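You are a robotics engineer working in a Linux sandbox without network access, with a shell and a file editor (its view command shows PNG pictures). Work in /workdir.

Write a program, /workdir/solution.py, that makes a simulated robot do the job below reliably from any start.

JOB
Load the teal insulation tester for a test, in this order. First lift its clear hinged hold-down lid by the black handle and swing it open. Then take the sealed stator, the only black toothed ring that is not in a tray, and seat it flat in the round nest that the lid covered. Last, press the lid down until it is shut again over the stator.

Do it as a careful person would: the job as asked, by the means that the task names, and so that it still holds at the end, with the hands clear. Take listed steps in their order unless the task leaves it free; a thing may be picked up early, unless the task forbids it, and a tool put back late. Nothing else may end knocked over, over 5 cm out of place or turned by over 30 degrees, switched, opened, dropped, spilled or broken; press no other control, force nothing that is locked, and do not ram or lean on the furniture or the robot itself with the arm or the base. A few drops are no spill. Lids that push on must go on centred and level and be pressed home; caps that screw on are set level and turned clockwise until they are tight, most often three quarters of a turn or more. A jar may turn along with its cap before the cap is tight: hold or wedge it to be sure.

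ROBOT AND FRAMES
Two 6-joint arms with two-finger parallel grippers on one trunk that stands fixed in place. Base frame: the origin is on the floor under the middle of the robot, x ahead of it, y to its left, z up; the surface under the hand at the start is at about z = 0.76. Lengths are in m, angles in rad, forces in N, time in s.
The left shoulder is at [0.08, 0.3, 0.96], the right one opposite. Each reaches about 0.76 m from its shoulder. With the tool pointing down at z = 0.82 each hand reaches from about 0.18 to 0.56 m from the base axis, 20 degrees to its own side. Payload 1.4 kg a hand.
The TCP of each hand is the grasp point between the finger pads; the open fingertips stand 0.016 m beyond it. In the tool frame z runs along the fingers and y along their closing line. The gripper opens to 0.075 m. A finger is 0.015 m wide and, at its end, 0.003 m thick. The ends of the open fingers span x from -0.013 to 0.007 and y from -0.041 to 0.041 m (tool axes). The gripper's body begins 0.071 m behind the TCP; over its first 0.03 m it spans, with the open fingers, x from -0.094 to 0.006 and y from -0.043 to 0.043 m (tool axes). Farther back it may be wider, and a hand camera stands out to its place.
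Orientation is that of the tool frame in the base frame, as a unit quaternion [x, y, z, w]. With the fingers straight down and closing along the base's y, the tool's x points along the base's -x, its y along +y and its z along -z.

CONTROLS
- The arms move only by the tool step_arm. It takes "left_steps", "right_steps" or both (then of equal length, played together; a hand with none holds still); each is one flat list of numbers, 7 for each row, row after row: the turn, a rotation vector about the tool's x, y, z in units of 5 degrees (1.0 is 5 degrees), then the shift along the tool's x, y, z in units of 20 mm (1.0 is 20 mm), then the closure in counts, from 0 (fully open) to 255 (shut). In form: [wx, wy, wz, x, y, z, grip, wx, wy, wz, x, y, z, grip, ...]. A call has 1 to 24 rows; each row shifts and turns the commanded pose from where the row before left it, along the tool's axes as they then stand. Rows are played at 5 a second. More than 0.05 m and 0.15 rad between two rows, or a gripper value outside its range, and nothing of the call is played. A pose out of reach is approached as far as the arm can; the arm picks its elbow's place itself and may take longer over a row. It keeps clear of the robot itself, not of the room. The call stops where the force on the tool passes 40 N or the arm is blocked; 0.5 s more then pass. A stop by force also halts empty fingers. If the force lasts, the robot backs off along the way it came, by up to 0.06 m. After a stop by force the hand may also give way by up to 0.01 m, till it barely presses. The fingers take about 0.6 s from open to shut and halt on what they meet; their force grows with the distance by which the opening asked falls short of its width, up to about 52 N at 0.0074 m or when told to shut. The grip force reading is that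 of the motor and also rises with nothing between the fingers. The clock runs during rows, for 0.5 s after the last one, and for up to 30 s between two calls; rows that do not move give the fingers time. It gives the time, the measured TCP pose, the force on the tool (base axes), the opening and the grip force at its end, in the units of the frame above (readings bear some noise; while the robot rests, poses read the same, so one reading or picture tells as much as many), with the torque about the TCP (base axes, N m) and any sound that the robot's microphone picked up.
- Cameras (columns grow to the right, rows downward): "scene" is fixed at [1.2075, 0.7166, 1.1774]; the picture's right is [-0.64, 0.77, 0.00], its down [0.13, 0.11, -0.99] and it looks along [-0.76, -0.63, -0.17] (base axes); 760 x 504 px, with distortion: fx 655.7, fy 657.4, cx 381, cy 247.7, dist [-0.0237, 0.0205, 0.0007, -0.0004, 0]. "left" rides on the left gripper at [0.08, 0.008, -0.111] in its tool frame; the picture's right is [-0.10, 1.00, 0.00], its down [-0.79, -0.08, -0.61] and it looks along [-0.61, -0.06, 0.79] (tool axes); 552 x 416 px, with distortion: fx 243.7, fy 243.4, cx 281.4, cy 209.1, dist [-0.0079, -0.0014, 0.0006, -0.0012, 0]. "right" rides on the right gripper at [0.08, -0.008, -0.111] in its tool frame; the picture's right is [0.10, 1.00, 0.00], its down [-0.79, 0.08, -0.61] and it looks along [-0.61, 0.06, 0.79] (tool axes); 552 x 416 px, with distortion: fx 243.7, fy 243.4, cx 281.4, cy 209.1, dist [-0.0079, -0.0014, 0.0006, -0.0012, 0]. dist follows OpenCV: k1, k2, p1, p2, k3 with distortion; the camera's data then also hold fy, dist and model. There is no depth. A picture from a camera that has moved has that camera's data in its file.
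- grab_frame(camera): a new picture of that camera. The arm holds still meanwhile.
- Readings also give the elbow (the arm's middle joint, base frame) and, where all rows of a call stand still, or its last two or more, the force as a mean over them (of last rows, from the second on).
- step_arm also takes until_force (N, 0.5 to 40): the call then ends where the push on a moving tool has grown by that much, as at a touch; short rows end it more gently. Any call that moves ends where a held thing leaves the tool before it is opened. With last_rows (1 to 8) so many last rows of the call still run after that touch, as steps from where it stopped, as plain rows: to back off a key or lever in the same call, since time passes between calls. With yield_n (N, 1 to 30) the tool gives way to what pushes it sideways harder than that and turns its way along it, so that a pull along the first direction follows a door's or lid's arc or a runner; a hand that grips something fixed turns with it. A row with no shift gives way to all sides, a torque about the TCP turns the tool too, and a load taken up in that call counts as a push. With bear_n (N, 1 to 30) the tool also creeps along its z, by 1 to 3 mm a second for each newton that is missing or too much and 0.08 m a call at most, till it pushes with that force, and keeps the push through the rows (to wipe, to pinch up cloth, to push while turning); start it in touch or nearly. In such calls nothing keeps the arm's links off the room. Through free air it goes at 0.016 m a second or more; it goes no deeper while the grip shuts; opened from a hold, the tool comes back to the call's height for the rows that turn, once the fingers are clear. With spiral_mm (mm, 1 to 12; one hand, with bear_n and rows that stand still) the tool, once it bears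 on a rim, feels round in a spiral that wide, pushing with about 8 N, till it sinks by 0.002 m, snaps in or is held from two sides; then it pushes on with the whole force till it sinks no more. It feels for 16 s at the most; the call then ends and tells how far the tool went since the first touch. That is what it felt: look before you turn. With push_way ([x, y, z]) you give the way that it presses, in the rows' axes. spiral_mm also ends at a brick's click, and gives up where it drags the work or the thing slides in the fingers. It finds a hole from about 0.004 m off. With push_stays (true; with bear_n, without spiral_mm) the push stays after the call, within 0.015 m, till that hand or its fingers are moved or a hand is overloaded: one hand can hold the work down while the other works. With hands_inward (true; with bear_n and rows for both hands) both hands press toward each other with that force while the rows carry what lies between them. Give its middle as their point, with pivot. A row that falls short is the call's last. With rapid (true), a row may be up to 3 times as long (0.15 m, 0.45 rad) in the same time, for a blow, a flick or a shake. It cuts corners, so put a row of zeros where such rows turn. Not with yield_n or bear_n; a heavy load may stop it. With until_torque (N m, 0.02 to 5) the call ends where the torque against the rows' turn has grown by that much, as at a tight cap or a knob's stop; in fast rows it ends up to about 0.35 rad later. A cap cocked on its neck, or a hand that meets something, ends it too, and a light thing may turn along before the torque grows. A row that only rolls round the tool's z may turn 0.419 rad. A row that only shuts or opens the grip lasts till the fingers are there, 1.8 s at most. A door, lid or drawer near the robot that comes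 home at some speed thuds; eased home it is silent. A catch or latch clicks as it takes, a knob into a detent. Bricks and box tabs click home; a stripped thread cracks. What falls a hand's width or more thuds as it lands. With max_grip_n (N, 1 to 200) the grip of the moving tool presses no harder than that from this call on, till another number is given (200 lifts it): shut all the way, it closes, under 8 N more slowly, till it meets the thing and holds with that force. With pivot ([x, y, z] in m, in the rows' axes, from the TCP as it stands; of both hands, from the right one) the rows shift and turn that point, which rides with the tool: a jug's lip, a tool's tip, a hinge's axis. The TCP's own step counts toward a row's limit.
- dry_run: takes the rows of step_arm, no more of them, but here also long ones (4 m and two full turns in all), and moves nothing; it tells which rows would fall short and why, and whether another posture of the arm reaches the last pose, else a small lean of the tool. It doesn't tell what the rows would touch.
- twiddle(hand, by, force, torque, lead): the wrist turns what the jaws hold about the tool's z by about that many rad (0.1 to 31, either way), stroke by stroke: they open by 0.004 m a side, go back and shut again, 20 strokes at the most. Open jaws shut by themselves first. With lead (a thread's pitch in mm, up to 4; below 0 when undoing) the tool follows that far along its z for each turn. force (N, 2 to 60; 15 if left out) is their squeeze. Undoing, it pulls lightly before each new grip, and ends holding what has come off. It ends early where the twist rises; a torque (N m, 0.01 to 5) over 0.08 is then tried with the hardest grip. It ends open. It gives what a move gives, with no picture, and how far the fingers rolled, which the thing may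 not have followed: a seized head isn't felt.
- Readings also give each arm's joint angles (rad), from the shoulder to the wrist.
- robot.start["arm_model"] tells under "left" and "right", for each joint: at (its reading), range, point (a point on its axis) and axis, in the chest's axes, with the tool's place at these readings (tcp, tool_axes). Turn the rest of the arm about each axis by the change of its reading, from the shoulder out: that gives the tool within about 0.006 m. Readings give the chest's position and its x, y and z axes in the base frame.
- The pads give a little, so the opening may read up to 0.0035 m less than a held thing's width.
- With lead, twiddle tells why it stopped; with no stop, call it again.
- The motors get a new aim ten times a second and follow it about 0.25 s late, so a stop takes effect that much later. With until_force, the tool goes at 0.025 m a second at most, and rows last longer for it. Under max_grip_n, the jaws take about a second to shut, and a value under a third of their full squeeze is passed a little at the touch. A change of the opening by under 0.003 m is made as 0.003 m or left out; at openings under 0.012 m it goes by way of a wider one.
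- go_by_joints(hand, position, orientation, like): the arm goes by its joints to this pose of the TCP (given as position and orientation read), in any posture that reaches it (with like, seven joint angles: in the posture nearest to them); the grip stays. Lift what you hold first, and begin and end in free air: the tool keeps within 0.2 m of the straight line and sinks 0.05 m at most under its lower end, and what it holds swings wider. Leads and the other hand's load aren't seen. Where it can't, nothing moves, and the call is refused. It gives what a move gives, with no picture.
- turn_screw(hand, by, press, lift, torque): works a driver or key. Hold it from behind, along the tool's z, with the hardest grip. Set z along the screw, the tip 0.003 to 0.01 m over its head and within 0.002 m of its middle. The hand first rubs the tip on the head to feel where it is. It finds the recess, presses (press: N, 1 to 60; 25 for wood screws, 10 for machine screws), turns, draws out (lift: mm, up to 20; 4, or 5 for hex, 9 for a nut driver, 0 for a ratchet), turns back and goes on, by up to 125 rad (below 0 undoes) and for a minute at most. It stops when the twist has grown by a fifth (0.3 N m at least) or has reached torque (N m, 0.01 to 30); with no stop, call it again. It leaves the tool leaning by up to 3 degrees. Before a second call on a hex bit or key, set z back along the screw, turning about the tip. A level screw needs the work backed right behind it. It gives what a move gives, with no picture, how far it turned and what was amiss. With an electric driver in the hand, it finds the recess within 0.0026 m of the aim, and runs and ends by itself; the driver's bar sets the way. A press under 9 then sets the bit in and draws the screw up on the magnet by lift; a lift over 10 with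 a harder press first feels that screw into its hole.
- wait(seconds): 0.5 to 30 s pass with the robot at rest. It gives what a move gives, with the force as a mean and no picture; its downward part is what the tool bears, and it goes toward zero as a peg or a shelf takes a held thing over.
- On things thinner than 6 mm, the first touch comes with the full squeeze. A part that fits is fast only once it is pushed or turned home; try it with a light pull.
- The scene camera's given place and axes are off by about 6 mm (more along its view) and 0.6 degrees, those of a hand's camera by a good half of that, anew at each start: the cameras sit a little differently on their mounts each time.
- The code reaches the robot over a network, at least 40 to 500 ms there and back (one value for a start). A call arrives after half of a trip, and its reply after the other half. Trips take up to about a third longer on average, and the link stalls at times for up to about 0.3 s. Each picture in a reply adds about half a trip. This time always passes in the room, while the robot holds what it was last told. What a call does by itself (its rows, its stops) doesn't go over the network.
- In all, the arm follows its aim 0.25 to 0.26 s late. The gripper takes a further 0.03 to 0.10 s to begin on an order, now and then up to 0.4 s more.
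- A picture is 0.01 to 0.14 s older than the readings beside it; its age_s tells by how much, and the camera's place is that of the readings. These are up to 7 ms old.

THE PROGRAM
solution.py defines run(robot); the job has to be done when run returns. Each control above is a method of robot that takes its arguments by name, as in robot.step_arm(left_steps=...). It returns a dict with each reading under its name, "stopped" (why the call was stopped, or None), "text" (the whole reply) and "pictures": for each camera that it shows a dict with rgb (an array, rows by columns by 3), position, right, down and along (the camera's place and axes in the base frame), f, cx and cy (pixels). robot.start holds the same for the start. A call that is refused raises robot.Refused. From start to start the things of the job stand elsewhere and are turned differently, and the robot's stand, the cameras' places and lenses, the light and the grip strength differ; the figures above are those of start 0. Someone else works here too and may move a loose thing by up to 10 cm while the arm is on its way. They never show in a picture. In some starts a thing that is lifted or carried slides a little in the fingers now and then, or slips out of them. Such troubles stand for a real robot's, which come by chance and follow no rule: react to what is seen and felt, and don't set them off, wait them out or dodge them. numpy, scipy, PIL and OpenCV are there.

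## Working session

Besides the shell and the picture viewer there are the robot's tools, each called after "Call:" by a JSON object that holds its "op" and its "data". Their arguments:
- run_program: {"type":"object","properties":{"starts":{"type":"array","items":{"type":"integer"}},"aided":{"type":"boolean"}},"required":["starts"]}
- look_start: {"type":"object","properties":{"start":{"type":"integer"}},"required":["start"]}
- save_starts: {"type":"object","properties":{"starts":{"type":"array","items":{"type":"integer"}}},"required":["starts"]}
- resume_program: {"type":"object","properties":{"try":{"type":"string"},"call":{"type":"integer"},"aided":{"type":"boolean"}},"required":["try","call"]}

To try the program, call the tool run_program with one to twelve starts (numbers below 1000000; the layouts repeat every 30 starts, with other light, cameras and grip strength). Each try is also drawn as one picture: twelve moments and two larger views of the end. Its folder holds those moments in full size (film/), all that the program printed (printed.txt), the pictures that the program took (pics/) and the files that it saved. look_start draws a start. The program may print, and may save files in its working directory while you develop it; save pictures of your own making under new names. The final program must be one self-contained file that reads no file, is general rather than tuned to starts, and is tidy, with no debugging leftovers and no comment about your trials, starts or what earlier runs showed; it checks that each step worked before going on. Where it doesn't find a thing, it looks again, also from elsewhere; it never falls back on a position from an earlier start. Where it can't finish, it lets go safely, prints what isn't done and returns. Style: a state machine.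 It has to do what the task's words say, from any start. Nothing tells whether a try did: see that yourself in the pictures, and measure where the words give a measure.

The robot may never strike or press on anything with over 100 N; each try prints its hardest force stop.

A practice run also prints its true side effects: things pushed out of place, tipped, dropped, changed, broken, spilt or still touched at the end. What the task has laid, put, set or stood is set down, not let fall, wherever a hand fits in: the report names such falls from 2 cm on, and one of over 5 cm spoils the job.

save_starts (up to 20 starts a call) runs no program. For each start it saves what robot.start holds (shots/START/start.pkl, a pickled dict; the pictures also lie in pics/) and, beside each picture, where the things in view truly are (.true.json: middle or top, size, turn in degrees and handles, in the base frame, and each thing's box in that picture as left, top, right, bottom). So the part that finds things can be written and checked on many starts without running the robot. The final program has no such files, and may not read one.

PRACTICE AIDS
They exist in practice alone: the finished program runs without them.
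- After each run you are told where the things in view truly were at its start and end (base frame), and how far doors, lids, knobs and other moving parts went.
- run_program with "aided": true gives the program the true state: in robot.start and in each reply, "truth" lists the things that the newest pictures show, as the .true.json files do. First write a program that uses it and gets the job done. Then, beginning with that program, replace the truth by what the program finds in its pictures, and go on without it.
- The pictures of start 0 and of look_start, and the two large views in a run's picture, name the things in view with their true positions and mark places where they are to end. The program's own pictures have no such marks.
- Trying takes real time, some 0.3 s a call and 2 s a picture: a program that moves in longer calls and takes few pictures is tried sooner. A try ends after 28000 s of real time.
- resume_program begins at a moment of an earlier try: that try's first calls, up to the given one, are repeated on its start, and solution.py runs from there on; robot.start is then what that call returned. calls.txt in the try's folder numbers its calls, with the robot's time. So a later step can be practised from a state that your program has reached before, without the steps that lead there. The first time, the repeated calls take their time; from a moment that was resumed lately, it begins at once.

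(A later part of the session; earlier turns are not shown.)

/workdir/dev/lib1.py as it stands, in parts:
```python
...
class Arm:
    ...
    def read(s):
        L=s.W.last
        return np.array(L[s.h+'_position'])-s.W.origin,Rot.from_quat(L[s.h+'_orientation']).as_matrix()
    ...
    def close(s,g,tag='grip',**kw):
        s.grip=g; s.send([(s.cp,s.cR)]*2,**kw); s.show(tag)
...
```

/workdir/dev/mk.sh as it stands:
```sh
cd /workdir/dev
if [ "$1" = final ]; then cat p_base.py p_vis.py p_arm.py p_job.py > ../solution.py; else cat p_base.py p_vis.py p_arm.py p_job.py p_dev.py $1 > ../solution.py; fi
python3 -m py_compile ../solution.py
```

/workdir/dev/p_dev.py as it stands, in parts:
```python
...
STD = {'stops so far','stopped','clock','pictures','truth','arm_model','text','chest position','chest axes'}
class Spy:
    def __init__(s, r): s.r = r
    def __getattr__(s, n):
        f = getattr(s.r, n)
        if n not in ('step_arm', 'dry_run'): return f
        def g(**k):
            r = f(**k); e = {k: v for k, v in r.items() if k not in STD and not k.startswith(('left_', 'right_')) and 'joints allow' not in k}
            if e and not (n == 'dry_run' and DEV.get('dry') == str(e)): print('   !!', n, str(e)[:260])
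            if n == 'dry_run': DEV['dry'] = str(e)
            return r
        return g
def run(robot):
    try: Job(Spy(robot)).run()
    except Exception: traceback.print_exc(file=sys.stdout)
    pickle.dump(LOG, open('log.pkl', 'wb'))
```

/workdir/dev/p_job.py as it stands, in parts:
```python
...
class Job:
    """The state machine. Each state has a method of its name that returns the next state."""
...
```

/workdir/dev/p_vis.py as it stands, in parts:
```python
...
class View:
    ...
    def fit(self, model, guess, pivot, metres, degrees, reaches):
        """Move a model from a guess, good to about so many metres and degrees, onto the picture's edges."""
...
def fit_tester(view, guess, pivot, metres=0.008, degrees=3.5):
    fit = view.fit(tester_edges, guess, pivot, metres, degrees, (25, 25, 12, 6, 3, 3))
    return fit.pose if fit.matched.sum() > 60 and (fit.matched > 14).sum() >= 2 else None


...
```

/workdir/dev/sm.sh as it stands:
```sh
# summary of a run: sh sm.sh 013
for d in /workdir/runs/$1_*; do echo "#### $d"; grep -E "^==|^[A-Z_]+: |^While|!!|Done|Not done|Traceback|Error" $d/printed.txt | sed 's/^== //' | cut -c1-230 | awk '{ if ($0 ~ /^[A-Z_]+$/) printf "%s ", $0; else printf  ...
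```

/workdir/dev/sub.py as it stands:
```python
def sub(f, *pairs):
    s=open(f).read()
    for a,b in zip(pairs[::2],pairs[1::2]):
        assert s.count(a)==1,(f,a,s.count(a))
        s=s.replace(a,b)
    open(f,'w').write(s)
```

```bash
cd /workdir/dev && cat > e4.py <<'E'
from sub import sub
sub('p_vis.py','return fit.pose if fit.matched.sum() > 60 and (fit.matched > 14).sum() >= 2 else None','return fit.pose if fit.share > 0.4 and fit.matched.sum() > 60 else None')
sub('p_dev.py','''def run(robot):
    try: Job(Spy(robot)).run()
    except Exception: traceback.print_exc(file=sys.stdout)
''','''def run(robot):
    out = sys.stdout; sys.stdout = open('log.txt', 'w')
    try: main(Spy(robot))
    except Exception: traceback.print_exc(file=sys.stdout)
    sys.stdout.close(); sys.stdout = out
    print(open('log.txt').read().splitlines()[-1])
''','''class Spy:''','''def main(robot): Job(robot).run()
class Spy:''',"""if e and not (n == 'dry_run' and DEV.get('dry') == str(e)):""","""if e and 'every row is in reach' not in e:""")
E
python3 e4.py; sed -i 's/printed.txt/log.txt/g' sm.sh; sh mk.sh; awk '/== GRASP_STATOR/,/== SEAT_STATOR/' ../runs/015_start0/printed.txt | grep -v "fit stator \[.*\] 0\.[0-3]" | cut -c1-170 | head -64
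```

```text
== GRASP_STATOR
grasp_stator:953 opening 0.045 -> 0.045 0.0 pos [-248.   -56.4  969.7] 
grasp_stator:954 l t104 k0.0 pos [-186.7  -45.1  907.3] err [ 0.5 -1.   1.2] [ 0.2 -0.2  0.5] lead [-0.5  1.  -1.2] w 0.045 0.0 F [-2  0  1] 
grasp_stator:955 l t105 k0.0 pos [-183.3  -48.8  843.2] err [ 2.2 -0.9  6.1] [-0.3 -0.4  0.2] lead [-2.2  0.9 -6.1] w 0.045 0.1 F [-1 -1  3] 
   look#6 follow_stato:824  LID 95.0 ST [-196.  -88.  760.] yaw 28.0 tilt 0
      fit stator [43 19 35] 0.65 [-192.3  -81.8  765.4] tilt 2.3 yaw 28.3
      fit stator [36 24 33] 0.62 [-192.5  -82.   765.4] tilt 1.9 yaw 27.9
grasp_stator:957 l t108 k1 pos [-182.3  -48.9  827.7] err [ 0.2  0.7 -0.5] [-0.2  0.5 -0. ] lead [-2.3  0.2 -5.7] w 0.045 0.0 F [2 0 2] 
grasp_stator:958 l t109 k1 pos [-182.   -52.   813.9] err [-2.3  2.  -3.5] [0.3 0.2 0. ] lead [-0.  -1.8 -2.2] w 0.045 0.2 F [-1  3  2] 
   look#7 follow_stato:824  LID 95.0 ST [-196.  -88.  760.] yaw 28.0 tilt 0
      fit stator [38 22 38] 0.68 [-195.   -84.6  765.7] tilt 2.0 yaw 28.0
      fit stator [36 22 36] 0.65 [-194.9  -84.2  765.7] tilt 2.2 yaw 28.2
grasp_stator:960 l t112 k1 pos [-178.7  -58.5  810.8] err [ 1.   0.9 -0.2] [ 0.4 -0.8 -0.1] lead [-1.  -2.6 -2. ] w 0.045 0.1 F [-1  3  1] 
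grasp_stator:962 l t113 k1 pos [-178.1  -61.   805.3] err [ 0.3  0.6 -0.2] [0.2 0.1 0.3] lead [-1.3 -3.2 -1.8] w 0.045 0.1 F [-1  1  3] 
grasp_stator:962 l t114 k1 pos [-177.6  -63.   798.6] err [-0.5  0.8 -1.5] [ 0.3  0.5 -0.1] lead [-0.8 -4.  -0.2] w 0.045 0.0 F [-2  3  2] 
grasp_stator:962 l t115 k1 pos [-174.6  -66.3  795.7] err [ 1.3 -0.3  1. ] [-0.4 -0.1  0.2] lead [-2.1 -3.7 -1.3] w 0.045 0.0 F [-1  2  2] 
grasp_stator:963 l t116 k1 pos [-176.6  -68.6  790.2] err [-1.8 -0.7  0. ] [-0.3  0.1 -0.1] lead [-0.3 -2.9 -1.3] w 0.045 0.1 F [-2  2  2] 
   look#8 follow_stato:824  LID 95.0 ST [-196.  -88.  760.] yaw 28.0 tilt 0
      fit stator [28 12 34] 0.57 [-196.   -85.   766.3] tilt 1.7 yaw 28.0
      fit stator [30 12 33] 0.58 [-195.9  -85.2  766.2] tilt 1.7 yaw 28.1
grasp_stator:969 opening 0 -> 0.03 51.6 pos [-175.5  -69.9  791.3] 
grasp_stator:971 l t120 k1 pos [-178.1  -67.5  791.7] err [ -1.5   1.1 -10.5] [0.6 0.6 0.1] lead [ 0.1 -2.7  8.1] w 0.03 51.6 F [ 1 -1 -4] 
   !! step_arm {'stopped in row 2 (left hand)': 'the held thing left the tool; the commanded pose is now the measured one'}
GRASP_STATOR: the left arm was stopped: stopped in row 2 (left hand): the held thing left the tool; the commanded pose is now the measured one
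withdraw:772     l t124 k0.0 pos [-176.9  -67.4  812.3] err [0. 0. 0.] [0. 0. 0.] lead [0. 0. 0.] w 0.0 31.7 F [ 0  0 -1] 
withdraw:774     opening 0.011 -> 0.0111 0.1 pos [-177.   -67.4  812.4] 
attempt:750      l t128 k0.0 pos [-188.8  -47.1  864.4] err [ 0.9 -2.  -2.2] [0.1 0.1 0.3] lead [-0.9  2.   2.2] w 0.0111 0.0 F [ 4 -4 -2] 
withdraw:777     l t129 k0.0 pos [-190.7  -45.7  914.2] err [-1.9  1.4 -5.8] [ 0.5  0.5 -0.2] lead [ 1.9 -1.4  5.8] w 0.0111 0.1 F [-1  0 -4] 
== FIND_STATOR
find_stator:941  opening 0.075 -> 0.075 0.0 pos [-190.8  -45.   914.3] 
find_stator:943  l t133 k0.0 pos [-250.2  -65.5  960.1] err [-0.9  1.4  0.1] [-0.5  0.1 -0.4] lead [ 0.9 -1.4 -0.1] w 0.075 0.0 F [-3  7 -3] 
   look#9 find_stator:944  LID 95.0 ST [-202.  -85.  760.] yaw 33.0 tilt 0
      fit tester [58 13 36 11 25] 0.81 [ -0.4   0.8 812.3] tilt 0.1 yaw 0.4
      sight True error [13.9  6.6 -8.1] [2.4 4.1 1.2]
      fit stator [49 30 11] 0.64 [-201.9  -83.7  759.4] tilt 1.9 yaw 32.5
      fit stator [53 28 11] 0.65 [-201.9  -83.8  759.4] tilt 1.8 yaw 32.3
== GRASP_STATOR
grasp_stator:953 opening 0.045 -> 0.045 0.0 pos [-249.7  -64.2  960.2] 
grasp_stator:954 l t140 k0.0 pos [-195.9  -40.3  904.3] err [ 1.8 -1.  -2. ] [0.3 0.3 0. ] lead [-1.8  1.   2. ] w 0.045 0.0 F [ 2 -3  0] 
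grasp_stator:955 l t141 k0.0 pos [-192.5  -44.9  842.3] err [ 3.1 -1.9  5. ] [-0.3 -0.3 -0. ] lead [-3.1  1.9 -5. ] w 0.045 0.1 F [-1  0  3] 
   look#10 follow_stato:824  LID 95.0 ST [-174.    9.  760.] yaw 34.0 tilt 0
GRASP_STATOR: the stator isn't where it was seen
withdraw:772     l t144 k0.0 pos [-192.3  -44.7  842.4] err [0.2 0.2 0.1] [0. 0. 0.] lead [-0.2 -0.2 -0.1] w 0.045 0.0 F [-2  2  1] 
attempt:750      l t146 k0.0 pos [-204.7  -23.1  893.9] err [ 1.  -0.8 -2.5] [0.1 0.1 0.2] lead [-1.   0.8  2.5] w 0.045 0.1 F [ 2 -3 -1] 
withdraw:777     l t147 k0.0 pos [-206.   -22.3  914.5] err [-1.3  0.8 -5.5] [0.3 0.4 0.1] lead [ 1.3 -0.8  5.5] w 0.045 0.0 F [ 2 -2 -2] 
== FIND_STATOR
find_stator:941  opening 0.075 -> 0.075 0.0 pos [-206.8  -22.1  914.1] 
find_stator:943  l t151 k0.0 pos [-249.7  -65.6  960.8] err [-0.5  1.3  0.8] [-0.5 -0.1 -0.3] lead [ 0.5 -1.3 -0.8] w 0.075 0.0 F [-4  7 -4] 
   look#11 find_stator:944  LID 95.0 ST [-174.    9.  760.] yaw 34.0 tilt 0
      fit tester [57 15 37 14 22] 0.82 [  0.8   0.7 812.9] tilt 0.1 yaw 0.1
      sight True error [13.3  6.2 -8.5] [2.5 4.2 1.1]
      fit stator [37 28  0] 0.81 [-173.8    9.3  759.7] tilt 1.6 yaw 34.9
      fit stator [32 28  0] 0.76 [-173.9    9.4  759.9] tilt 1.7 yaw 34.6
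== GRASP_STATOR
grasp_stator:953 opening 0.045 -> 0.045 0.1 pos [-251.   -66.5  960.5] 
grasp_stator:954 l t158 k0.0 pos [-204.9   39.1  904.9] err [-0.7 -3.1 -1.7] [ 0.1  0.4 -0.7] lead [0.7 3.1 1.7] w 0.045 0.0 F [ 2 -5  0] 
grasp_stator:955 l t160 k0.0 pos [-199.    39.6  840.7] err [ 1.  -1.7  3.1] [-0.6 -0.6 -0.1] lead [-1.   1.7 -3.1] w 0.045 0.0 F [-1 -2  3] 
   look#12 follow_stato:824  LID 95.0 ST [-174.    9.  760.] yaw 34.0 tilt 0
      fit stator [40 29 40] 0.72 [-175.    19.6  765.5] tilt 2.4 yaw 34.4
      fit stator [45 25 38] 0.72 [-174.9   19.6  765.4] tilt 2.5 yaw 34.4
grasp_stator:957 l t163 k1 pos [-196.2   49.1  823.6] err [-3.4  1.  -4.7] [0.4 0.9 0.1] lead [2.4 0.7 1.6] w 0.045 0.1 F [-2  2  0] 
grasp_stator:958 l t164 k1 pos [-186.7   48.5  818.9] err [1.1 1.1 1.5] [ 0.2 -0.3 -0.2] lead [ 1.3 -0.4  0.1] w 0.045 0.1 F [0 0 0] 
   look#13 follow_stato:824  LID 95.0 ST [-174.    9.  760.] yaw 34.0 tilt 0
      fit stator [36 30 35] 0.69 [-174.3   18.8  764.8] tilt 2.5 yaw 34.1
```

Call:
{"op": "run_program", "data": {"starts": [3,5,7,9,11,12], "aided": true}}

```text
start 3: the program ran to its end; ended at 191 s after 153 calls; force stops 0; side effects: none; picture: runs/016_start3/film.png
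truly, at the start (base frame, m): tester lid middle [0.542, 0.065, 0.847], turned to -0.0 degrees (shut 0.0, open 95.0); sealed stator middle [0.328, -0.197, 0.773], turned 6.0 degrees; tester nest top [0.545, 0.065, 0.812], turned -90.0 degrees; marker pen middle [0.47, 0.235, 0.769], turned -8.0 degrees; pad of batch slips middle [0.325, 0.24, 0.764], turned -86.0 degrees; ink pad middle [0.485, 0.365, 0.768], turned -90.0 degrees; rubber stamp middle [0.31, 0.39, 0.799], turned -86.0 degrees; rag middle [0.33, -0.422, 0.769], its own corners [[0.25, -0.411, 0.761], [0.256, -0.497, 0.77], [0.418, -0.413, 0.766], [0.397, -0.359, 0.76]], 58% lying open; drip pan middle [0.527, -0.39, 0.768], turned -88.0 degrees; grooved block middle [0.31, -0.458, 0.765], turned -63.0 degrees; nozzle cap middle [0.52, -0.45, 0.784], turned -90.0 degrees; test button middle [0.51, -0.08, 0.814], slid to -0.0 (shut 0.0, open 0.004); contact pad middle [0.545, 0.065, 0.837], slid to -0.0 (shut 0.0, open 0.003); insulation tester cord middle [0.683, 0.27, 0.769]; sealant tube middle [0.378, -0.585, 0.77], turned 122.0 degrees; tester power switch middle [0.558, -0.03, 0.822], turned to -0.0 degrees (shut 0.0, open 50.0)
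truly, at the end (base frame, m): tester lid middle [0.542, 0.065, 0.847], turned to -0.0 degrees (shut 0.0, open 95.0); sealed stator middle [0.546, 0.065, 0.825], turned 41.0 degrees; tester nest top [0.545, 0.065, 0.812], turned -90.0 degrees; rag middle [0.33, -0.422, 0.769], its own corners [[0.25, -0.411, 0.761], [0.256, -0.497, 0.77], [0.418, -0.413, 0.766], [0.397, -0.359, 0.76]], 58% lying open; rubber stamp middle [0.31, 0.39, 0.799], turned -86.0 degrees; grooved block middle [0.31, -0.458, 0.765], turned -63.0 degrees; pad of batch slips middle [0.325, 0.24, 0.764], turned -86.0 degrees; ink pad middle [0.485, 0.365, 0.768], turned -90.0 degrees; sealant tube middle [0.378, -0.585, 0.77], turned 122.0 degrees; marker pen middle [0.47, 0.235, 0.769], turned -8.0 degrees; nozzle cap middle [0.52, -0.45, 0.784], turned -90.0 degrees; drip pan middle [0.527, -0.39, 0.768], turned -88.0 degrees; bare stator middle [0.34, -0.754, 0.802], turned -90.0 degrees; contact pad middle [0.545, 0.065, 0.838], slid to 0.001 (shut 0.0, open 0.003); bare stator middle [0.338, -0.756, 0.774], turned -109.0 degrees; bare stator middle [0.448, -0.756, 0.774], turned -58.0 degrees
truly, parts that move: tester lid turns from 0 (shut) to 95 (open) degrees: -0 at the start, -0 to 95 on the way, -0 at the end; test button slides from 0 (shut) to 4 (open) mm: -0 at the start, -0 to -0 on the way, -0 at the end; contact pad slides from 0 (shut) to 3 (open) mm: -0 at the start, -0 to 1 on the way, 1 at the end; tester power switch turns from 0 (shut) to 50 (open) degrees: -0 at the start, -0 to -0 on the way, -0 at the end; solvent spray trigger turns from 0 (shut) to 20 (open) degrees: -0 at the start, -0 to -0 on the way, -0 at the end
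Done: the stator is seated and the lid is shut.

start 5: the program ran to its end; ended at 191 s after 157 calls; force stops 0; side effects: none; picture: runs/016_start5/film.png
truly, at the start (base frame, m): tester lid middle [0.542, 0.065, 0.847], turned to -0.0 degrees (shut 0.0, open 95.0); sealed stator middle [0.391, -0.012, 0.773], turned 108.0 degrees; tester nest top [0.545, 0.065, 0.812], turned -90.0 degrees; ink pad middle [0.485, 0.365, 0.768], turned -90.0 degrees; marker pen middle [0.47, 0.235, 0.769], turned -8.0 degrees; pad of batch slips middle [0.325, 0.24, 0.764], turned -86.0 degrees; rubber stamp middle [0.31, 0.39, 0.799], turned -86.0 degrees; rag middle [0.33, -0.422, 0.769], its own corners [[0.25, -0.411, 0.761], [0.256, -0.497, 0.77], [0.418, -0.413, 0.766], [0.397, -0.359, 0.76]], 58% lying open; drip pan middle [0.527, -0.39, 0.768], turned -88.0 degrees; grooved block middle [0.31, -0.458, 0.765], turned -63.0 degrees; nozzle cap middle [0.52, -0.45, 0.784], turned -90.0 degrees; test button middle [0.51, -0.08, 0.814], slid to -0.0 (shut 0.0, open 0.004); contact pad middle [0.545, 0.065, 0.837], slid to -0.0 (shut 0.0, open 0.003); insulation tester cord middle [0.683, 0.27, 0.769]; sealant tube middle [0.378, -0.585, 0.77], turned 122.0 degrees; tester power switch middle [0.558, -0.03, 0.822], turned to -0.0 degrees (shut 0.0, open 50.0)
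truly, at the end (base frame, m): tester lid middle [0.542, 0.065, 0.847], turned to -0.0 degrees (shut 0.0, open 95.0); sealed stator middle [0.545, 0.065, 0.825], turned 131.0 degrees; tester nest top [0.545, 0.065, 0.812], turned -90.0 degrees; rubber stamp middle [0.31, 0.39, 0.799], turned -86.0 degrees; rag middle [0.33, -0.422, 0.769], its own corners [[0.25, -0.411, 0.761], [0.256, -0.497, 0.77], [0.418, -0.413, 0.766], [0.397, -0.359, 0.76]], 58% lying open; grooved block middle [0.31, -0.458, 0.765], turned -63.0 degrees; pad of batch slips middle [0.325, 0.24, 0.764], turned -86.0 degrees; ink pad middle [0.485, 0.365, 0.768], turned -90.0 degrees; sealant tube middle [0.378, -0.585, 0.77], turned 122.0 degrees; marker pen middle [0.47, 0.235, 0.769], turned -8.0 degrees; nozzle cap middle [0.52, -0.45, 0.784], turned -90.0 degrees; drip pan middle [0.527, -0.39, 0.768], turned -88.0 degrees; bare stator middle [0.34, -0.754, 0.802], turned -90.0 degrees; contact pad middle [0.545, 0.065, 0.838], slid to 0.001 (shut 0.0, open 0.003); bare stator middle [0.338, -0.756, 0.774], turned -109.0 degrees; bare stator middle [0.448, -0.756, 0.774], turned -58.0 degrees
truly, parts that move: tester lid turns from 0 (shut) to 95 (open) degrees: -0 at the start, -0 to 95 on the way, -0 at the end; test button slides from 0 (shut) to 4 (open) mm: -0 at the start, -0 to -0 on the way, -0 at the end; contact pad slides from 0 (shut) to 3 (open) mm: -0 at the start, -0 to 1 on the way, 1 at the end; tester power switch turns from 0 (shut) to 50 (open) degrees: -0 at the start, -0 to -0 on the way, -0 at the end; solvent spray trigger turns from 0 (shut) to 20 (open) degrees: -0 at the start, -0 to -0 on the way, -0 at the end
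Done: the stator is seated and the lid is shut.

start 7: the program ran to its end; ended at 184 s after 159 calls; force stops 0; side effects: none; picture: runs/016_start7/film.png
truly, at the start (base frame, m): tester lid middle [0.592, 0.065, 0.847], turned to -0.0 degrees (shut 0.0, open 95.0); sealed stator middle [0.422, -0.149, 0.773], turned -164.0 degrees; tester nest top [0.595, 0.065, 0.812], turned -90.0 degrees; pad of batch slips middle [0.375, 0.24, 0.764], turned -86.0 degrees; rubber stamp middle [0.36, 0.39, 0.799], turned -86.0 degrees; rag middle [0.38, -0.422, 0.769], its own corners [[0.3, -0.411, 0.761], [0.306, -0.497, 0.77], [0.468, -0.413, 0.766], [0.447, -0.359, 0.76]], 58% lying open; marker pen middle [0.52, 0.235, 0.769], turned -8.0 degrees; ink pad middle [0.535, 0.365, 0.768], turned -90.0 degrees; grooved block middle [0.36, -0.458, 0.765], turned -63.0 degrees; drip pan middle [0.577, -0.39, 0.768], turned -88.0 degrees; nozzle cap middle [0.57, -0.45, 0.784], turned -90.0 degrees; test button middle [0.56, -0.08, 0.814], slid to -0.0 (shut 0.0, open 0.004); contact pad middle [0.595, 0.065, 0.837], slid to -0.0 (shut 0.0, open 0.003); sealant tube middle [0.428, -0.585, 0.77], turned 122.0 degrees; tester power switch middle [0.608, -0.03, 0.822], turned to -0.0 degrees (shut 0.0, open 50.0); insulation tester cord middle [0.733, 0.27, 0.769]
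truly, at the end (base frame, m): tester lid middle [0.592, 0.065, 0.847], turned to -0.0 degrees (shut 0.0, open 95.0); sealed stator middle [0.596, 0.065, 0.825], turned -139.0 degrees; tester nest top [0.595, 0.065, 0.812], turned -90.0 degrees; rubber stamp middle [0.36, 0.39, 0.799], turned -86.0 degrees; rag middle [0.38, -0.422, 0.769], its own corners [[0.3, -0.411, 0.761], [0.306, -0.497, 0.77], [0.468, -0.413, 0.766], [0.447, -0.359, 0.76]], 58% lying open; grooved block middle [0.36, -0.458, 0.765], turned -63.0 degrees; pad of batch slips middle [0.375, 0.24, 0.764], turned -86.0 degrees; sealant tube middle [0.428, -0.585, 0.77], turned 122.0 degrees; ink pad middle [0.535, 0.365, 0.768], turned -90.0 degrees; marker pen middle [0.52, 0.235, 0.769], turned -8.0 degrees; nozzle cap middle [0.57, -0.45, 0.784], turned -90.0 degrees; drip pan middle [0.577, -0.39, 0.768], turned -88.0 degrees; bare stator middle [0.39, -0.754, 0.802], turned -90.0 degrees; contact pad middle [0.595, 0.065, 0.838], slid to 0.001 (shut 0.0, open 0.003); bare stator middle [0.388, -0.756, 0.774], turned -109.0 degrees; bare stator middle [0.498, -0.756, 0.774], turned -58.0 degrees
truly, parts that move: tester lid turns from 0 (shut) to 95 (open) degrees: -0 at the start, -0 to 95 on the way, -0 at the end; test button slides from 0 (shut) to 4 (open) mm: -0 at the start, -0 to -0 on the way, -0 at the end; contact pad slides from 0 (shut) to 3 (open) mm: -0 at the start, -0 to 1 on the way, 1 at the end; tester power switch turns from 0 (shut) to 50 (open) degrees: -0 at the start, -0 to -0 on the way, -0 at the end; solvent spray trigger turns from 0 (shut) to 20 (open) degrees: -0 at the start, -0 to -0 on the way, -0 at the end
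Done: the stator is seated and the lid is shut.

start 9: the program ran to its end; ended at 173 s after 152 calls; force stops 0; side effects: none; picture: runs/016_start9/film.png
truly, at the start (base frame, m): tester lid middle [0.542, 0.115, 0.847], turned to -0.0 degrees (shut 0.0, open 95.0); sealed stator middle [0.357, 0.061, 0.773], turned 170.0 degrees; tester nest top [0.545, 0.115, 0.812], turned -90.0 degrees; marker pen middle [0.47, 0.285, 0.769], turned -8.0 degrees; pad of batch slips middle [0.325, 0.29, 0.764], turned -86.0 degrees; rag middle [0.33, -0.372, 0.769], its own corners [[0.25, -0.361, 0.761], [0.256, -0.447, 0.77], [0.418, -0.363, 0.766], [0.397, -0.309, 0.76]], 58% lying open; ink pad middle [0.485, 0.415, 0.768], turned -90.0 degrees; grooved block middle [0.31, -0.408, 0.765], turned -63.0 degrees; drip pan middle [0.527, -0.34, 0.768], turned -88.0 degrees; rubber stamp middle [0.31, 0.44, 0.799], turned -86.0 degrees; nozzle cap middle [0.52, -0.4, 0.784], turned -90.0 degrees; contact pad middle [0.545, 0.115, 0.837], slid to -0.0 (shut 0.0, open 0.003); sealant tube middle [0.378, -0.535, 0.77], turned 122.0 degrees; test button middle [0.51, -0.03, 0.814], slid to -0.0 (shut 0.0, open 0.004); insulation tester cord middle [0.683, 0.32, 0.769]; insulation tester middle [0.58, 0.06, 0.827], turned -90.0 degrees
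truly, at the end (base frame, m): tester lid middle [0.542, 0.115, 0.847], turned to -0.0 degrees (shut 0.0, open 95.0); sealed stator middle [0.546, 0.115, 0.825], turned -143.0 degrees; tester nest top [0.545, 0.115, 0.812], turned -90.0 degrees; pad of batch slips middle [0.325, 0.29, 0.764], turned -86.0 degrees; sealant tube middle [0.378, -0.535, 0.77], turned 122.0 degrees; rag middle [0.33, -0.372, 0.769], its own corners [[0.25, -0.361, 0.761], [0.256, -0.447, 0.77], [0.418, -0.363, 0.766], [0.397, -0.309, 0.76]], 58% lying open; rubber stamp middle [0.31, 0.44, 0.799], turned -86.0 degrees; marker pen middle [0.47, 0.285, 0.769], turned -8.0 degrees; ink pad middle [0.485, 0.415, 0.768], turned -90.0 degrees; nozzle cap middle [0.52, -0.4, 0.784], turned -90.0 degrees; bare stator middle [0.34, -0.704, 0.802], turned -90.0 degrees; contact pad middle [0.545, 0.115, 0.838], slid to 0.001 (shut 0.0, open 0.003); drip pan middle [0.527, -0.34, 0.768], turned -88.0 degrees; bare stator middle [0.338, -0.706, 0.774], turned -109.0 degrees; bare stator middle [0.448, -0.706, 0.774], turned -58.0 degrees; bare stator middle [0.56, -0.705, 0.802], turned 160.0 degrees
truly, parts that move: tester lid turns from 0 (shut) to 95 (open) degrees: -0 at the start, -0 to 95 on the way, -0 at the end; contact pad slides from 0 (shut) to 3 (open) mm: -0 at the start, -0 to 1 on the way, 1 at the end; test button slides from 0 (shut) to 4 (open) mm: -0 at the start, -0 to -0 on the way, -0 at the end; tester power switch turns from 0 (shut) to 50 (open) degrees: -0 at the start, -0 to -0 on the way, -0 at the end; solvent spray trigger turns from 0 (shut) to 20 (open) degrees: -0 at the start, -0 to -0 on the way, -0 at the end
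Done: the stator is seated and the lid is shut.

start 11: the program ran to its end; ended at 248 s after 209 calls; force stops 0; side effects: none; picture: runs/016_start11/film.png
truly, at the start (base frame, m): tester lid middle [0.542, 0.065, 0.847], turned to -0.0 degrees (shut 0.0, open 95.0); sealed stator middle [0.314, -0.145, 0.773], turned 14.0 degrees; tester nest top [0.545, 0.065, 0.812], turned -90.0 degrees; ink pad middle [0.485, 0.365, 0.768], turned -90.0 degrees; marker pen middle [0.47, 0.235, 0.769], turned -8.0 degrees; pad of batch slips middle [0.325, 0.24, 0.764], turned -86.0 degrees; rubber stamp middle [0.31, 0.39, 0.799], turned -86.0 degrees; rag middle [0.33, -0.422, 0.769], its own corners [[0.25, -0.411, 0.761], [0.256, -0.497, 0.77], [0.418, -0.413, 0.766], [0.397, -0.359, 0.76]], 58% lying open; drip pan middle [0.527, -0.39, 0.768], turned -88.0 degrees; grooved block middle [0.31, -0.458, 0.765], turned -63.0 degrees; nozzle cap middle [0.52, -0.45, 0.784], turned -90.0 degrees; test button middle [0.51, -0.08, 0.814], slid to -0.0 (shut 0.0, open 0.004); contact pad middle [0.545, 0.065, 0.837], slid to -0.0 (shut 0.0, open 0.003); insulation tester cord middle [0.683, 0.27, 0.769]; sealant tube middle [0.378, -0.585, 0.77], turned 122.0 degrees; tester power switch middle [0.558, -0.03, 0.822], turned to -0.0 degrees (shut 0.0, open 50.0)
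truly, at the end (base frame, m): tester lid middle [0.542, 0.065, 0.847], turned to -0.0 degrees (shut 0.0, open 95.0); sealed stator middle [0.545, 0.065, 0.825], turned 84.0 degrees; tester nest top [0.545, 0.065, 0.812], turned -90.0 degrees; rag middle [0.33, -0.422, 0.769], its own corners [[0.25, -0.411, 0.761], [0.256, -0.497, 0.77], [0.418, -0.413, 0.766], [0.397, -0.359, 0.76]], 58% lying open; rubber stamp middle [0.31, 0.39, 0.799], turned -86.0 degrees; grooved block middle [0.31, -0.458, 0.765], turned -63.0 degrees; pad of batch slips middle [0.325, 0.24, 0.764], turned -86.0 degrees; sealant tube middle [0.378, -0.585, 0.77], turned 122.0 degrees; ink pad middle [0.485, 0.365, 0.768], turned -90.0 degrees; nozzle cap middle [0.52, -0.45, 0.784], turned -90.0 degrees; marker pen middle [0.47, 0.235, 0.769], turned -8.0 degrees; drip pan middle [0.527, -0.39, 0.768], turned -88.0 degrees; bare stator middle [0.34, -0.754, 0.802], turned -90.0 degrees; contact pad middle [0.545, 0.065, 0.838], slid to 0.001 (shut 0.0, open 0.003); bare stator middle [0.338, -0.756, 0.774], turned -109.0 degrees; bare stator middle [0.448, -0.756, 0.774], turned -58.0 degrees
truly, parts that move: tester lid turns from 0 (shut) to 95 (open) degrees: -0 at the start, -0 to 95 on the way, -0 at the end; test button slides from 0 (shut) to 4 (open) mm: -0 at the start, -0 to -0 on the way, -0 at the end; contact pad slides from 0 (shut) to 3 (open) mm: -0 at the start, -0 to 1 on the way, 1 at the end; tester power switch turns from 0 (shut) to 50 (open) degrees: -0 at the start, -0 to -0 on the way, -0 at the end; solvent spray trigger turns from 0 (shut) to 20 (open) degrees: -0 at the start, -0 to -0 on the way, -0 at the end
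Done: the stator is seated and the lid is shut.

start 12: the program ran to its end; ended at 304 s after 201 calls; force stops 0; side effects: none; picture: runs/016_start12/film.png
truly, at the start (base frame, m): tester lid middle [0.592, 0.065, 0.847], turned to -0.0 degrees (shut 0.0, open 95.0); sealed stator middle [0.367, -0.08, 0.773], turned -42.0 degrees; tester nest top [0.595, 0.065, 0.812], turned -90.0 degrees; rubber stamp middle [0.36, 0.39, 0.799], turned -86.0 degrees; pad of batch slips middle [0.375, 0.24, 0.764], turned -86.0 degrees; rag middle [0.38, -0.422, 0.769], its own corners [[0.3, -0.411, 0.761], [0.306, -0.497, 0.77], [0.468, -0.413, 0.766], [0.447, -0.359, 0.76]], 58% lying open; ink pad middle [0.535, 0.365, 0.768], turned -90.0 degrees; marker pen middle [0.52, 0.235, 0.769], turned -8.0 degrees; grooved block middle [0.36, -0.458, 0.765], turned -63.0 degrees; drip pan middle [0.577, -0.39, 0.768], turned -88.0 degrees; nozzle cap middle [0.57, -0.45, 0.784], turned -90.0 degrees; test button middle [0.56, -0.08, 0.814], slid to -0.0 (shut 0.0, open 0.004); contact pad middle [0.595, 0.065, 0.837], slid to -0.0 (shut 0.0, open 0.003); sealant tube middle [0.428, -0.585, 0.77], turned 122.0 degrees; tester power switch middle [0.608, -0.03, 0.822], turned to -0.0 degrees (shut 0.0, open 50.0); insulation tester cord middle [0.733, 0.27, 0.769]
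truly, at the end (base frame, m): tester lid middle [0.591, 0.065, 0.847], turned to -0.0 degrees (shut 0.0, open 95.0); sealed stator middle [0.594, 0.065, 0.825], turned -2.0 degrees; tester nest top [0.595, 0.065, 0.812], turned -90.0 degrees; grooved block middle [0.36, -0.458, 0.765], turned -63.0 degrees; rag middle [0.38, -0.422, 0.769], its own corners [[0.3, -0.411, 0.761], [0.306, -0.497, 0.77], [0.468, -0.413, 0.766], [0.447, -0.359, 0.76]], 58% lying open; rubber stamp middle [0.36, 0.39, 0.799], turned -86.0 degrees; pad of batch slips middle [0.375, 0.24, 0.764], turned -86.0 degrees; sealant tube middle [0.428, -0.585, 0.77], turned 122.0 degrees; ink pad middle [0.535, 0.365, 0.768], turned -90.0 degrees; marker pen middle [0.52, 0.235, 0.769], turned -8.0 degrees; nozzle cap middle [0.57, -0.45, 0.784], turned -90.0 degrees; drip pan middle [0.577, -0.39, 0.768], turned -88.0 degrees; bare stator middle [0.39, -0.754, 0.802], turned -90.0 degrees; bare stator middle [0.388, -0.756, 0.774], turned -109.0 degrees; contact pad middle [0.595, 0.065, 0.838], slid to 0.001 (shut 0.0, open 0.003); bare stator middle [0.498, -0.756, 0.774], turned -58.0 degrees
truly, parts that move: tester lid turns from 0 (shut) to 95 (open) degrees: -0 at the start, -0 to 95 on the way, -0 at the end; test button slides from 0 (shut) to 4 (open) mm: -0 at the start, -0 to -0 on the way, -0 at the end; contact pad slides from 0 (shut) to 3 (open) mm: -0 at the start, -0 to 1 on the way, 1 at the end; tester power switch turns from 0 (shut) to 50 (open) degrees: -0 at the start, -0 to -0 on the way, -0 at the end; solvent spray trigger turns from 0 (shut) to 20 (open) degrees: -0 at the start, -0 to -0 on the way, -0 at the end
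Done: the stator is seated and the lid is shut.
```

```bash
cd /workdir/dev && sh sm.sh 016
```

```text
#### /workdir/runs/016_start11
FIND_TESTER CHECK_OPEN LIFT_LID CHECK_OPEN PUSH_LID CHECK_OPEN FIND_STATOR GRASP_STATOR 
  GRASP_STATOR: the stator isn't where it was seen
FIND_STATOR GRASP_STATOR SEAT_STATOR 
     !! step_arm {'stopped in row 10 (left hand)': 'the held thing left the tool; the commanded pose is now the measured one'}

  SEAT_STATOR: the left arm was stopped: stopped in row 10 (left hand): the held thing left the tool; the commanded pose is now the measured one
CHECK_SEAT FIND_STATOR GRASP_STATOR SEAT_STATOR CHECK_SEAT CHECK_SHUT DRAW_LID CHECK_SHUT PRESS_LID 
     !! step_arm {'heard': 'click'}
CHECK_SHUT 
  Done: the stator is seated and the lid is shut.
   look#29 inspections:789  LID -0.0 ST [  0.   0. 812.] yaw 39.0 tilt 0
#### /workdir/runs/016_start12
FIND_TESTER CHECK_OPEN LIFT_LID CHECK_OPEN PUSH_LID CHECK_OPEN FIND_STATOR GRASP_STATOR 
  GRASP_STATOR: the stator doesn't sit in the fingers
FIND_STATOR GRASP_STATOR 
  GRASP_STATOR: the stator isn't where it was seen
FIND_STATOR GRASP_STATOR SEAT_STATOR CHECK_SEAT CHECK_SHUT DRAW_LID CHECK_SHUT PRESS_LID 
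     !! step_arm {'heard': 'click'}
CHECK_SHUT 
  Done: the stator is seated and the lid is shut.
   look#26 inspections:789  LID -0.0 ST [ -1.   0. 812.] yaw 43.0 tilt 0
#### /workdir/runs/016_start3
FIND_TESTER CHECK_OPEN LIFT_LID CHECK_OPEN PUSH_LID CHECK_OPEN FIND_STATOR GRASP_STATOR SEAT_STATOR CHECK_SEAT CHECK_SHUT DRAW_LID CHECK_SHUT PRESS_LID 
     !! step_arm {'heard': 'click'}
CHECK_SHUT 
  Done: the stator is seated and the lid is shut.
   look#19 inspections:789  LID -0.0 ST [  1.   0. 812.] yaw 41.0 tilt 0
#### /workdir/runs/016_start5
FIND_TESTER CHECK_OPEN LIFT_LID CHECK_OPEN PUSH_LID CHECK_OPEN FIND_STATOR GRASP_STATOR SEAT_STATOR CHECK_SEAT CHECK_SHUT DRAW_LID CHECK_SHUT PRESS_LID 
     !! step_arm {'heard': 'click'}
CHECK_SHUT 
  Done: the stator is seated and the lid is shut.
   look#19 inspections:789  LID -0.0 ST [  0.   0. 812.] yaw 41.0 tilt 0
#### /workdir/runs/016_start7
FIND_TESTER CHECK_OPEN LIFT_LID CHECK_OPEN PUSH_LID CHECK_OPEN FIND_STATOR GRASP_STATOR SEAT_STATOR CHECK_SEAT CHECK_SHUT DRAW_LID CHECK_SHUT PRESS_LID 
     !! step_arm {'heard': 'click'}
CHECK_SHUT 
  Done: the stator is seated and the lid is shut.
   look#19 inspections:789  LID -0.0 ST [  1.   0. 812.] yaw 41.0 tilt 0
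#### /workdir/runs/016_start9
FIND_TESTER CHECK_OPEN LIFT_LID CHECK_OPEN PUSH_LID CHECK_OPEN FIND_STATOR GRASP_STATOR SEAT_STATOR CHECK_SEAT CHECK_SHUT DRAW_LID CHECK_SHUT PRESS_LID 
     !! step_arm {'heard': 'click'}
CHECK_SHUT 
  Done: the stator is seated and the lid is shut.
   look#19 inspections:789  LID -0.0 ST [  1.   0. 812.] yaw 37.0 tilt 0
```

```bash
cd /workdir/runs && for s in 3 5 7 9 11 12; do echo -n "$s: "; grep "look#.*inspections" 016_start$s/log.txt | grep -o "LID [-0-9.]*" | awk '{printf "%s ", $2}'; echo; done; awk '/== GRASP_STATOR/,/== SEAT_STATOR/' 016_start12/log.txt | grep -v "fit stator \[.*\] 0\.[0-2]" | cut -c1-170 | sed -n 14,42p; echo; awk '/== SEAT_STATOR/,/== GRASP/' 016_start11/log.txt | grep -v "fit stator \[.*\] 0\.[0-3]" | cut -c1-170 | head -24
```

```text
3: -0.0 72.5 95.0 95.0 95.0 35.1 -0.0 
5: -0.0 75.5 95.0 95.0 95.0 35.8 -0.0 
7: -0.0 61.5 95.0 95.0 95.0 35.7 -0.0 
9: -0.0 71.1 95.0 95.0 95.0 36.4 -0.0 
11: -0.0 73.7 95.0 95.0 95.0 95.0 95.0 95.0 35.9 -0.0 
12: -0.0 65.5 95.0 95.0 95.0 34.4 -0.0 
grasp_stator:963 l t108 k1 pos [-223.1 -116.1  814.1] err [ 1.3 -0.5  0.8] [ 0.  -0.2  0.2] lead [ 1.7 -1.1  0.8] w 0.0436 0.1 F [-3  2  0] 
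grasp_stator:965 l t109 k1 pos [-223.4 -116.8  808. ] err [-0.8  0.6  0.1] [0.1 0.  0.2] lead [ 2.5 -1.7  0.7] w 0.0436 0.2 F [-2  3  2] 
grasp_stator:965 l t110 k1 pos [-221.  -119.   802.4] err [-0.3  0.2 -0.1] [-0.1  0.1  0.1] lead [ 2.8 -2.   0.8] w 0.0436 0.2 F [-4  4  2] 
grasp_stator:965 l t112 k1 pos [-218.9 -121.2  797.3] err [ 0.  -0.1  0.2] [-0.1  0.1  0.1] lead [ 2.8 -1.8  0.6] w 0.0436 0.0 F [-5  5  3] 
grasp_stator:966 l t113 k1 pos [-217.5 -122.3  791.9] err [-0.1  0.3 -0.7] [-0.1 -0.1 -0.1] lead [ 2.9 -2.1  1.3] w 0.0436 0.1 F [-3  3  2] 
   look#8 follow_stato:827  LID 95.0 ST [-228. -145.  760.] yaw 3.0 tilt 0
      fit stator [35 14 34] 0.64 [-230.7 -145.3  768.9] tilt 1.9 yaw 3.0
      fit stator [41 13 39] 0.72 [-230.4 -145.6  768.8] tilt 1.8 yaw 3.2
grasp_stator:972 opening 0 -> 0.0286 50.8 pos [-215.3 -124.7  795. ] 
grasp_stator:974 l t117 k1 pos [-216.  -124.1  795.6] err [ 1.5 -1.8 -8.3] [-0.2  0.2  0. ] lead [-0.8  2.1  6.5] w 0.0286 50.4 F [-1  0 -3] 
grasp_stator:974 l t119 k1 pos [-223.4 -115.4  800.8] err [ -5.9   6.9 -11.1] [2.  1.5 0.2] lead [ 5.1 -4.8 17.6] w 0.0272 51.6 F [ 4 -3 -4] 
grasp_stator:974 l t120 k1 pos [-222.2 -116.1  812.8] err [-4.7  6.2 -7.1] [1.6 0.9 0.2] lead [  9.8 -11.   24.7] w 0.0272 51.0 F [ 0  2 -5] 
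   look#9 see_held:836  LID 95.0 ST [-230. -140.  775.] yaw 14.0 tilt 7
      fit stator [16  2 14] 0.31 [-233.9 -142.2  787.5] tilt 6.9 yaw 13.3
      fit stator [22  4 19] 0.44 [-233.3 -138.5  790.1] tilt 9.8 yaw 10.1
GRASP_STATOR: the stator doesn't sit in the fingers
lower:861        l t123 k1 pos [-221.  -117.2  811.2] err [ 2.1 -1.6  4.4] [-0.3  0.1 -0. ] lead [ 7.7 -9.4 20.3] w 0.0272 51.2 F [ 3 -4 -4] 
lower:861        l t124 k1 pos [-222.  -116.5  809.5] err [ 1.1 -0.9  4.2] [-0.6 -0.2  0. ] lead [ 6.7 -8.6 16.1] w 0.0272 50.4 F [ 1 -2 -2] 
lower:861        l t125 k1 pos [-222.3 -116.8  809.2] err [ 0.8 -1.2  5.5] [-0.4 -0.7  0. ] lead [ 5.9 -7.4 10.6] w 0.0272 51.6 F [-2  2  0] 
lower:861        l t127 k1 pos [-222.9 -115.3  803.9] err [0.2 0.3 0.7] [ 0.1 -0.3 -0.2] lead [ 5.8 -7.7  9.9] w 0.0272 51.2 F [-1  3 -1] 
lower:861        l t128 k1 pos [-220.9 -117.2  804.3] err [ 2.2 -1.6  6.5] [-0.6 -0.8 -0.1] lead [ 3.6 -6.2  3.4] w 0.0272 51.6 F [-1  1  1] 
lower:861        l t130 k1 pos [-221.3 -118.1  803.8] err [ 1.8 -2.5  5.4] [-0.8 -0.8 -0.1] lead [ 1.8 -3.7 -2. ] w 0.027 50.7 F [-3  3  4] 
lower:861        l t131 k1 pos [-220.7 -118.8  803.3] err [ 2.4 -3.2  5.4] [-1.  -0.6 -0.1] lead [-0.5 -0.6 -7.3] w 0.027 50.7 F [-4  4  5] 
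lower:861        l t132 k1 pos [-221.1 -120.2  802.8] err [ 2.  -4.6  5.2] [-1.  -0.3 -0.1] lead [ -2.5   4.  -12.6] w 0.027 50.8 F [-4  5  6] 
let_go:866       opening 0.04 -> 0.04 0.1 pos [-221.8 -118.   796. ] 
let_go:867       l t136 k0.0 pos [-236.6 -104.8  836.8] err [ 1.7 -2.5 -3.7] [ 0.3  0.2 -0.3] lead [-1.7  2.5  3.7] w 0.04 0.1 F [ 3 -3 -2] 
withdraw:775     l t137 k0.0 pos [-236.7 -105.1  836.1] err [-0.1 -0.3 -0.7] [-0.1  0.  -0. ] lead [0.1 0.3 0.7] w 0.04 0.0 F [-2  5  2] 
attempt:753      l t139 k0.0 pos [-255.   -89.7  887.2] err [ 1.2 -3.3 -2.5] [-0.1 -0.1 -0.3] lead [-1.2  3.3  2.5] w 0.04 0.0 F [ 4 -4 -1] 
withdraw:780     l t140 k0.0 pos [-255.7  -88.6  912.2] err [-0.7  1.1 -7.8] [ 0.6  0.5 -0.1] lead [ 0.7 -1.1  7.8] w 0.04 0.0 F [ 1 -2 -2] 

== SEAT_STATOR
   !! step_arm {'stopped in row 10 (left hand)': 'the held thing left the tool; the commanded pose is now the measured one'}
SEAT_STATOR: the left arm was stopped: stopped in row 10 (left hand): the held thing left the tool; the commanded pose is now the measured one
withdraw:775     l t120 k0.0 pos [-173.3  -97.3  830.9] err [0.1 0.  0. ] [ 0.1 -0.1  0.1] lead [-0.1  0.   0. ] w 0.0 45.9 F [0 0 0] 
withdraw:777     opening 0.011 -> 0.0109 0.1 pos [-173.1  -97.   830.9] 
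attempt:753      l t123 k0.0 pos [-189.1  -78.7  884.8] err [ 2.8 -2.9  1. ] [-0.2 -0.3 -0. ] lead [-2.8  2.9 -1. ] w 0.0109 0.1 F [ 2 -3 -1] 
withdraw:780     l t124 k0.0 pos [-190.1  -77.7  915.3] err [-1.   1.  -4.7] [0.5 0.5 0.1] lead [ 1.  -1.   4.7] w 0.0109 0.1 F [-1  0 -4] 
== CHECK_SEAT
inspections:787  l t126 k0.0 pos [-150.1   31.4  966.6] err [-0.1 -3.6  1.6] [-0.2 -0.4 -0.8] lead [ 0.1  3.6 -1.6] w 0.0109 0.0 F [ 3 -3  0] 
inspections:788  opening 0.075 -> 0.0746 0.0 pos [-150.8   34.2  965.5] 
   look#12 inspections:789  LID 95.0 ST [-196. -168.  760.] yaw 7.0 tilt 0
      fit tester [53 19 46 52 33] 0.71 [  1.4  20.5 816.5] tilt 3.4 yaw 1.4
      sight True error [  5.8 -10.3 -12.8] [-1.1  2.9  2.9]
inspections:787  l t129 k0.0 pos [-150.2   76.1  988.9] err [-0.2  1.1 -1.1] [0.2 0.1 0.3] lead [ 0.2 -1.1  1.1] w 0.0746 0.1 F [-1  0 -2] 
inspections:788  opening 0.075 -> 0.0746 0.1 pos [-150.1   76.2  988.9] 
   look#13 inspections:789  LID 95.0 ST [-196. -168.  760.] yaw 7.0 tilt 0
      fit tester [56 18 28 47 30] 0.72 [  3.8   3.  814.4] tilt 0.9 yaw 359.8
      sight True error [  4.2 -12.6 -13.5] [-1.5  3.8  3.1]
inspections:787  l t132 k0.0 pos [-148.8   -2.4  948.6] err [1.2 2.6 3.6] [-0.6 -0.3 -0.4] lead [-1.2 -2.6 -3.6] w 0.0746 0.0 F [-3  6 -2] 
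inspections:788  opening 0.075 -> 0.0746 0.0 pos [-148.9   -2.6  948.6] 
   look#14 inspections:789  LID 95.0 ST [-196. -168.  760.] yaw 7.0 tilt 0
      fit tester [49 18 41 68 33] 0.77 [ -9.3  -5.9 802.6] tilt 2.3 yaw 0.0
      sight True error [ 8.  -8.6 -9.6] [-0.8  1.5  3.1]
== FIND_STATOR
```

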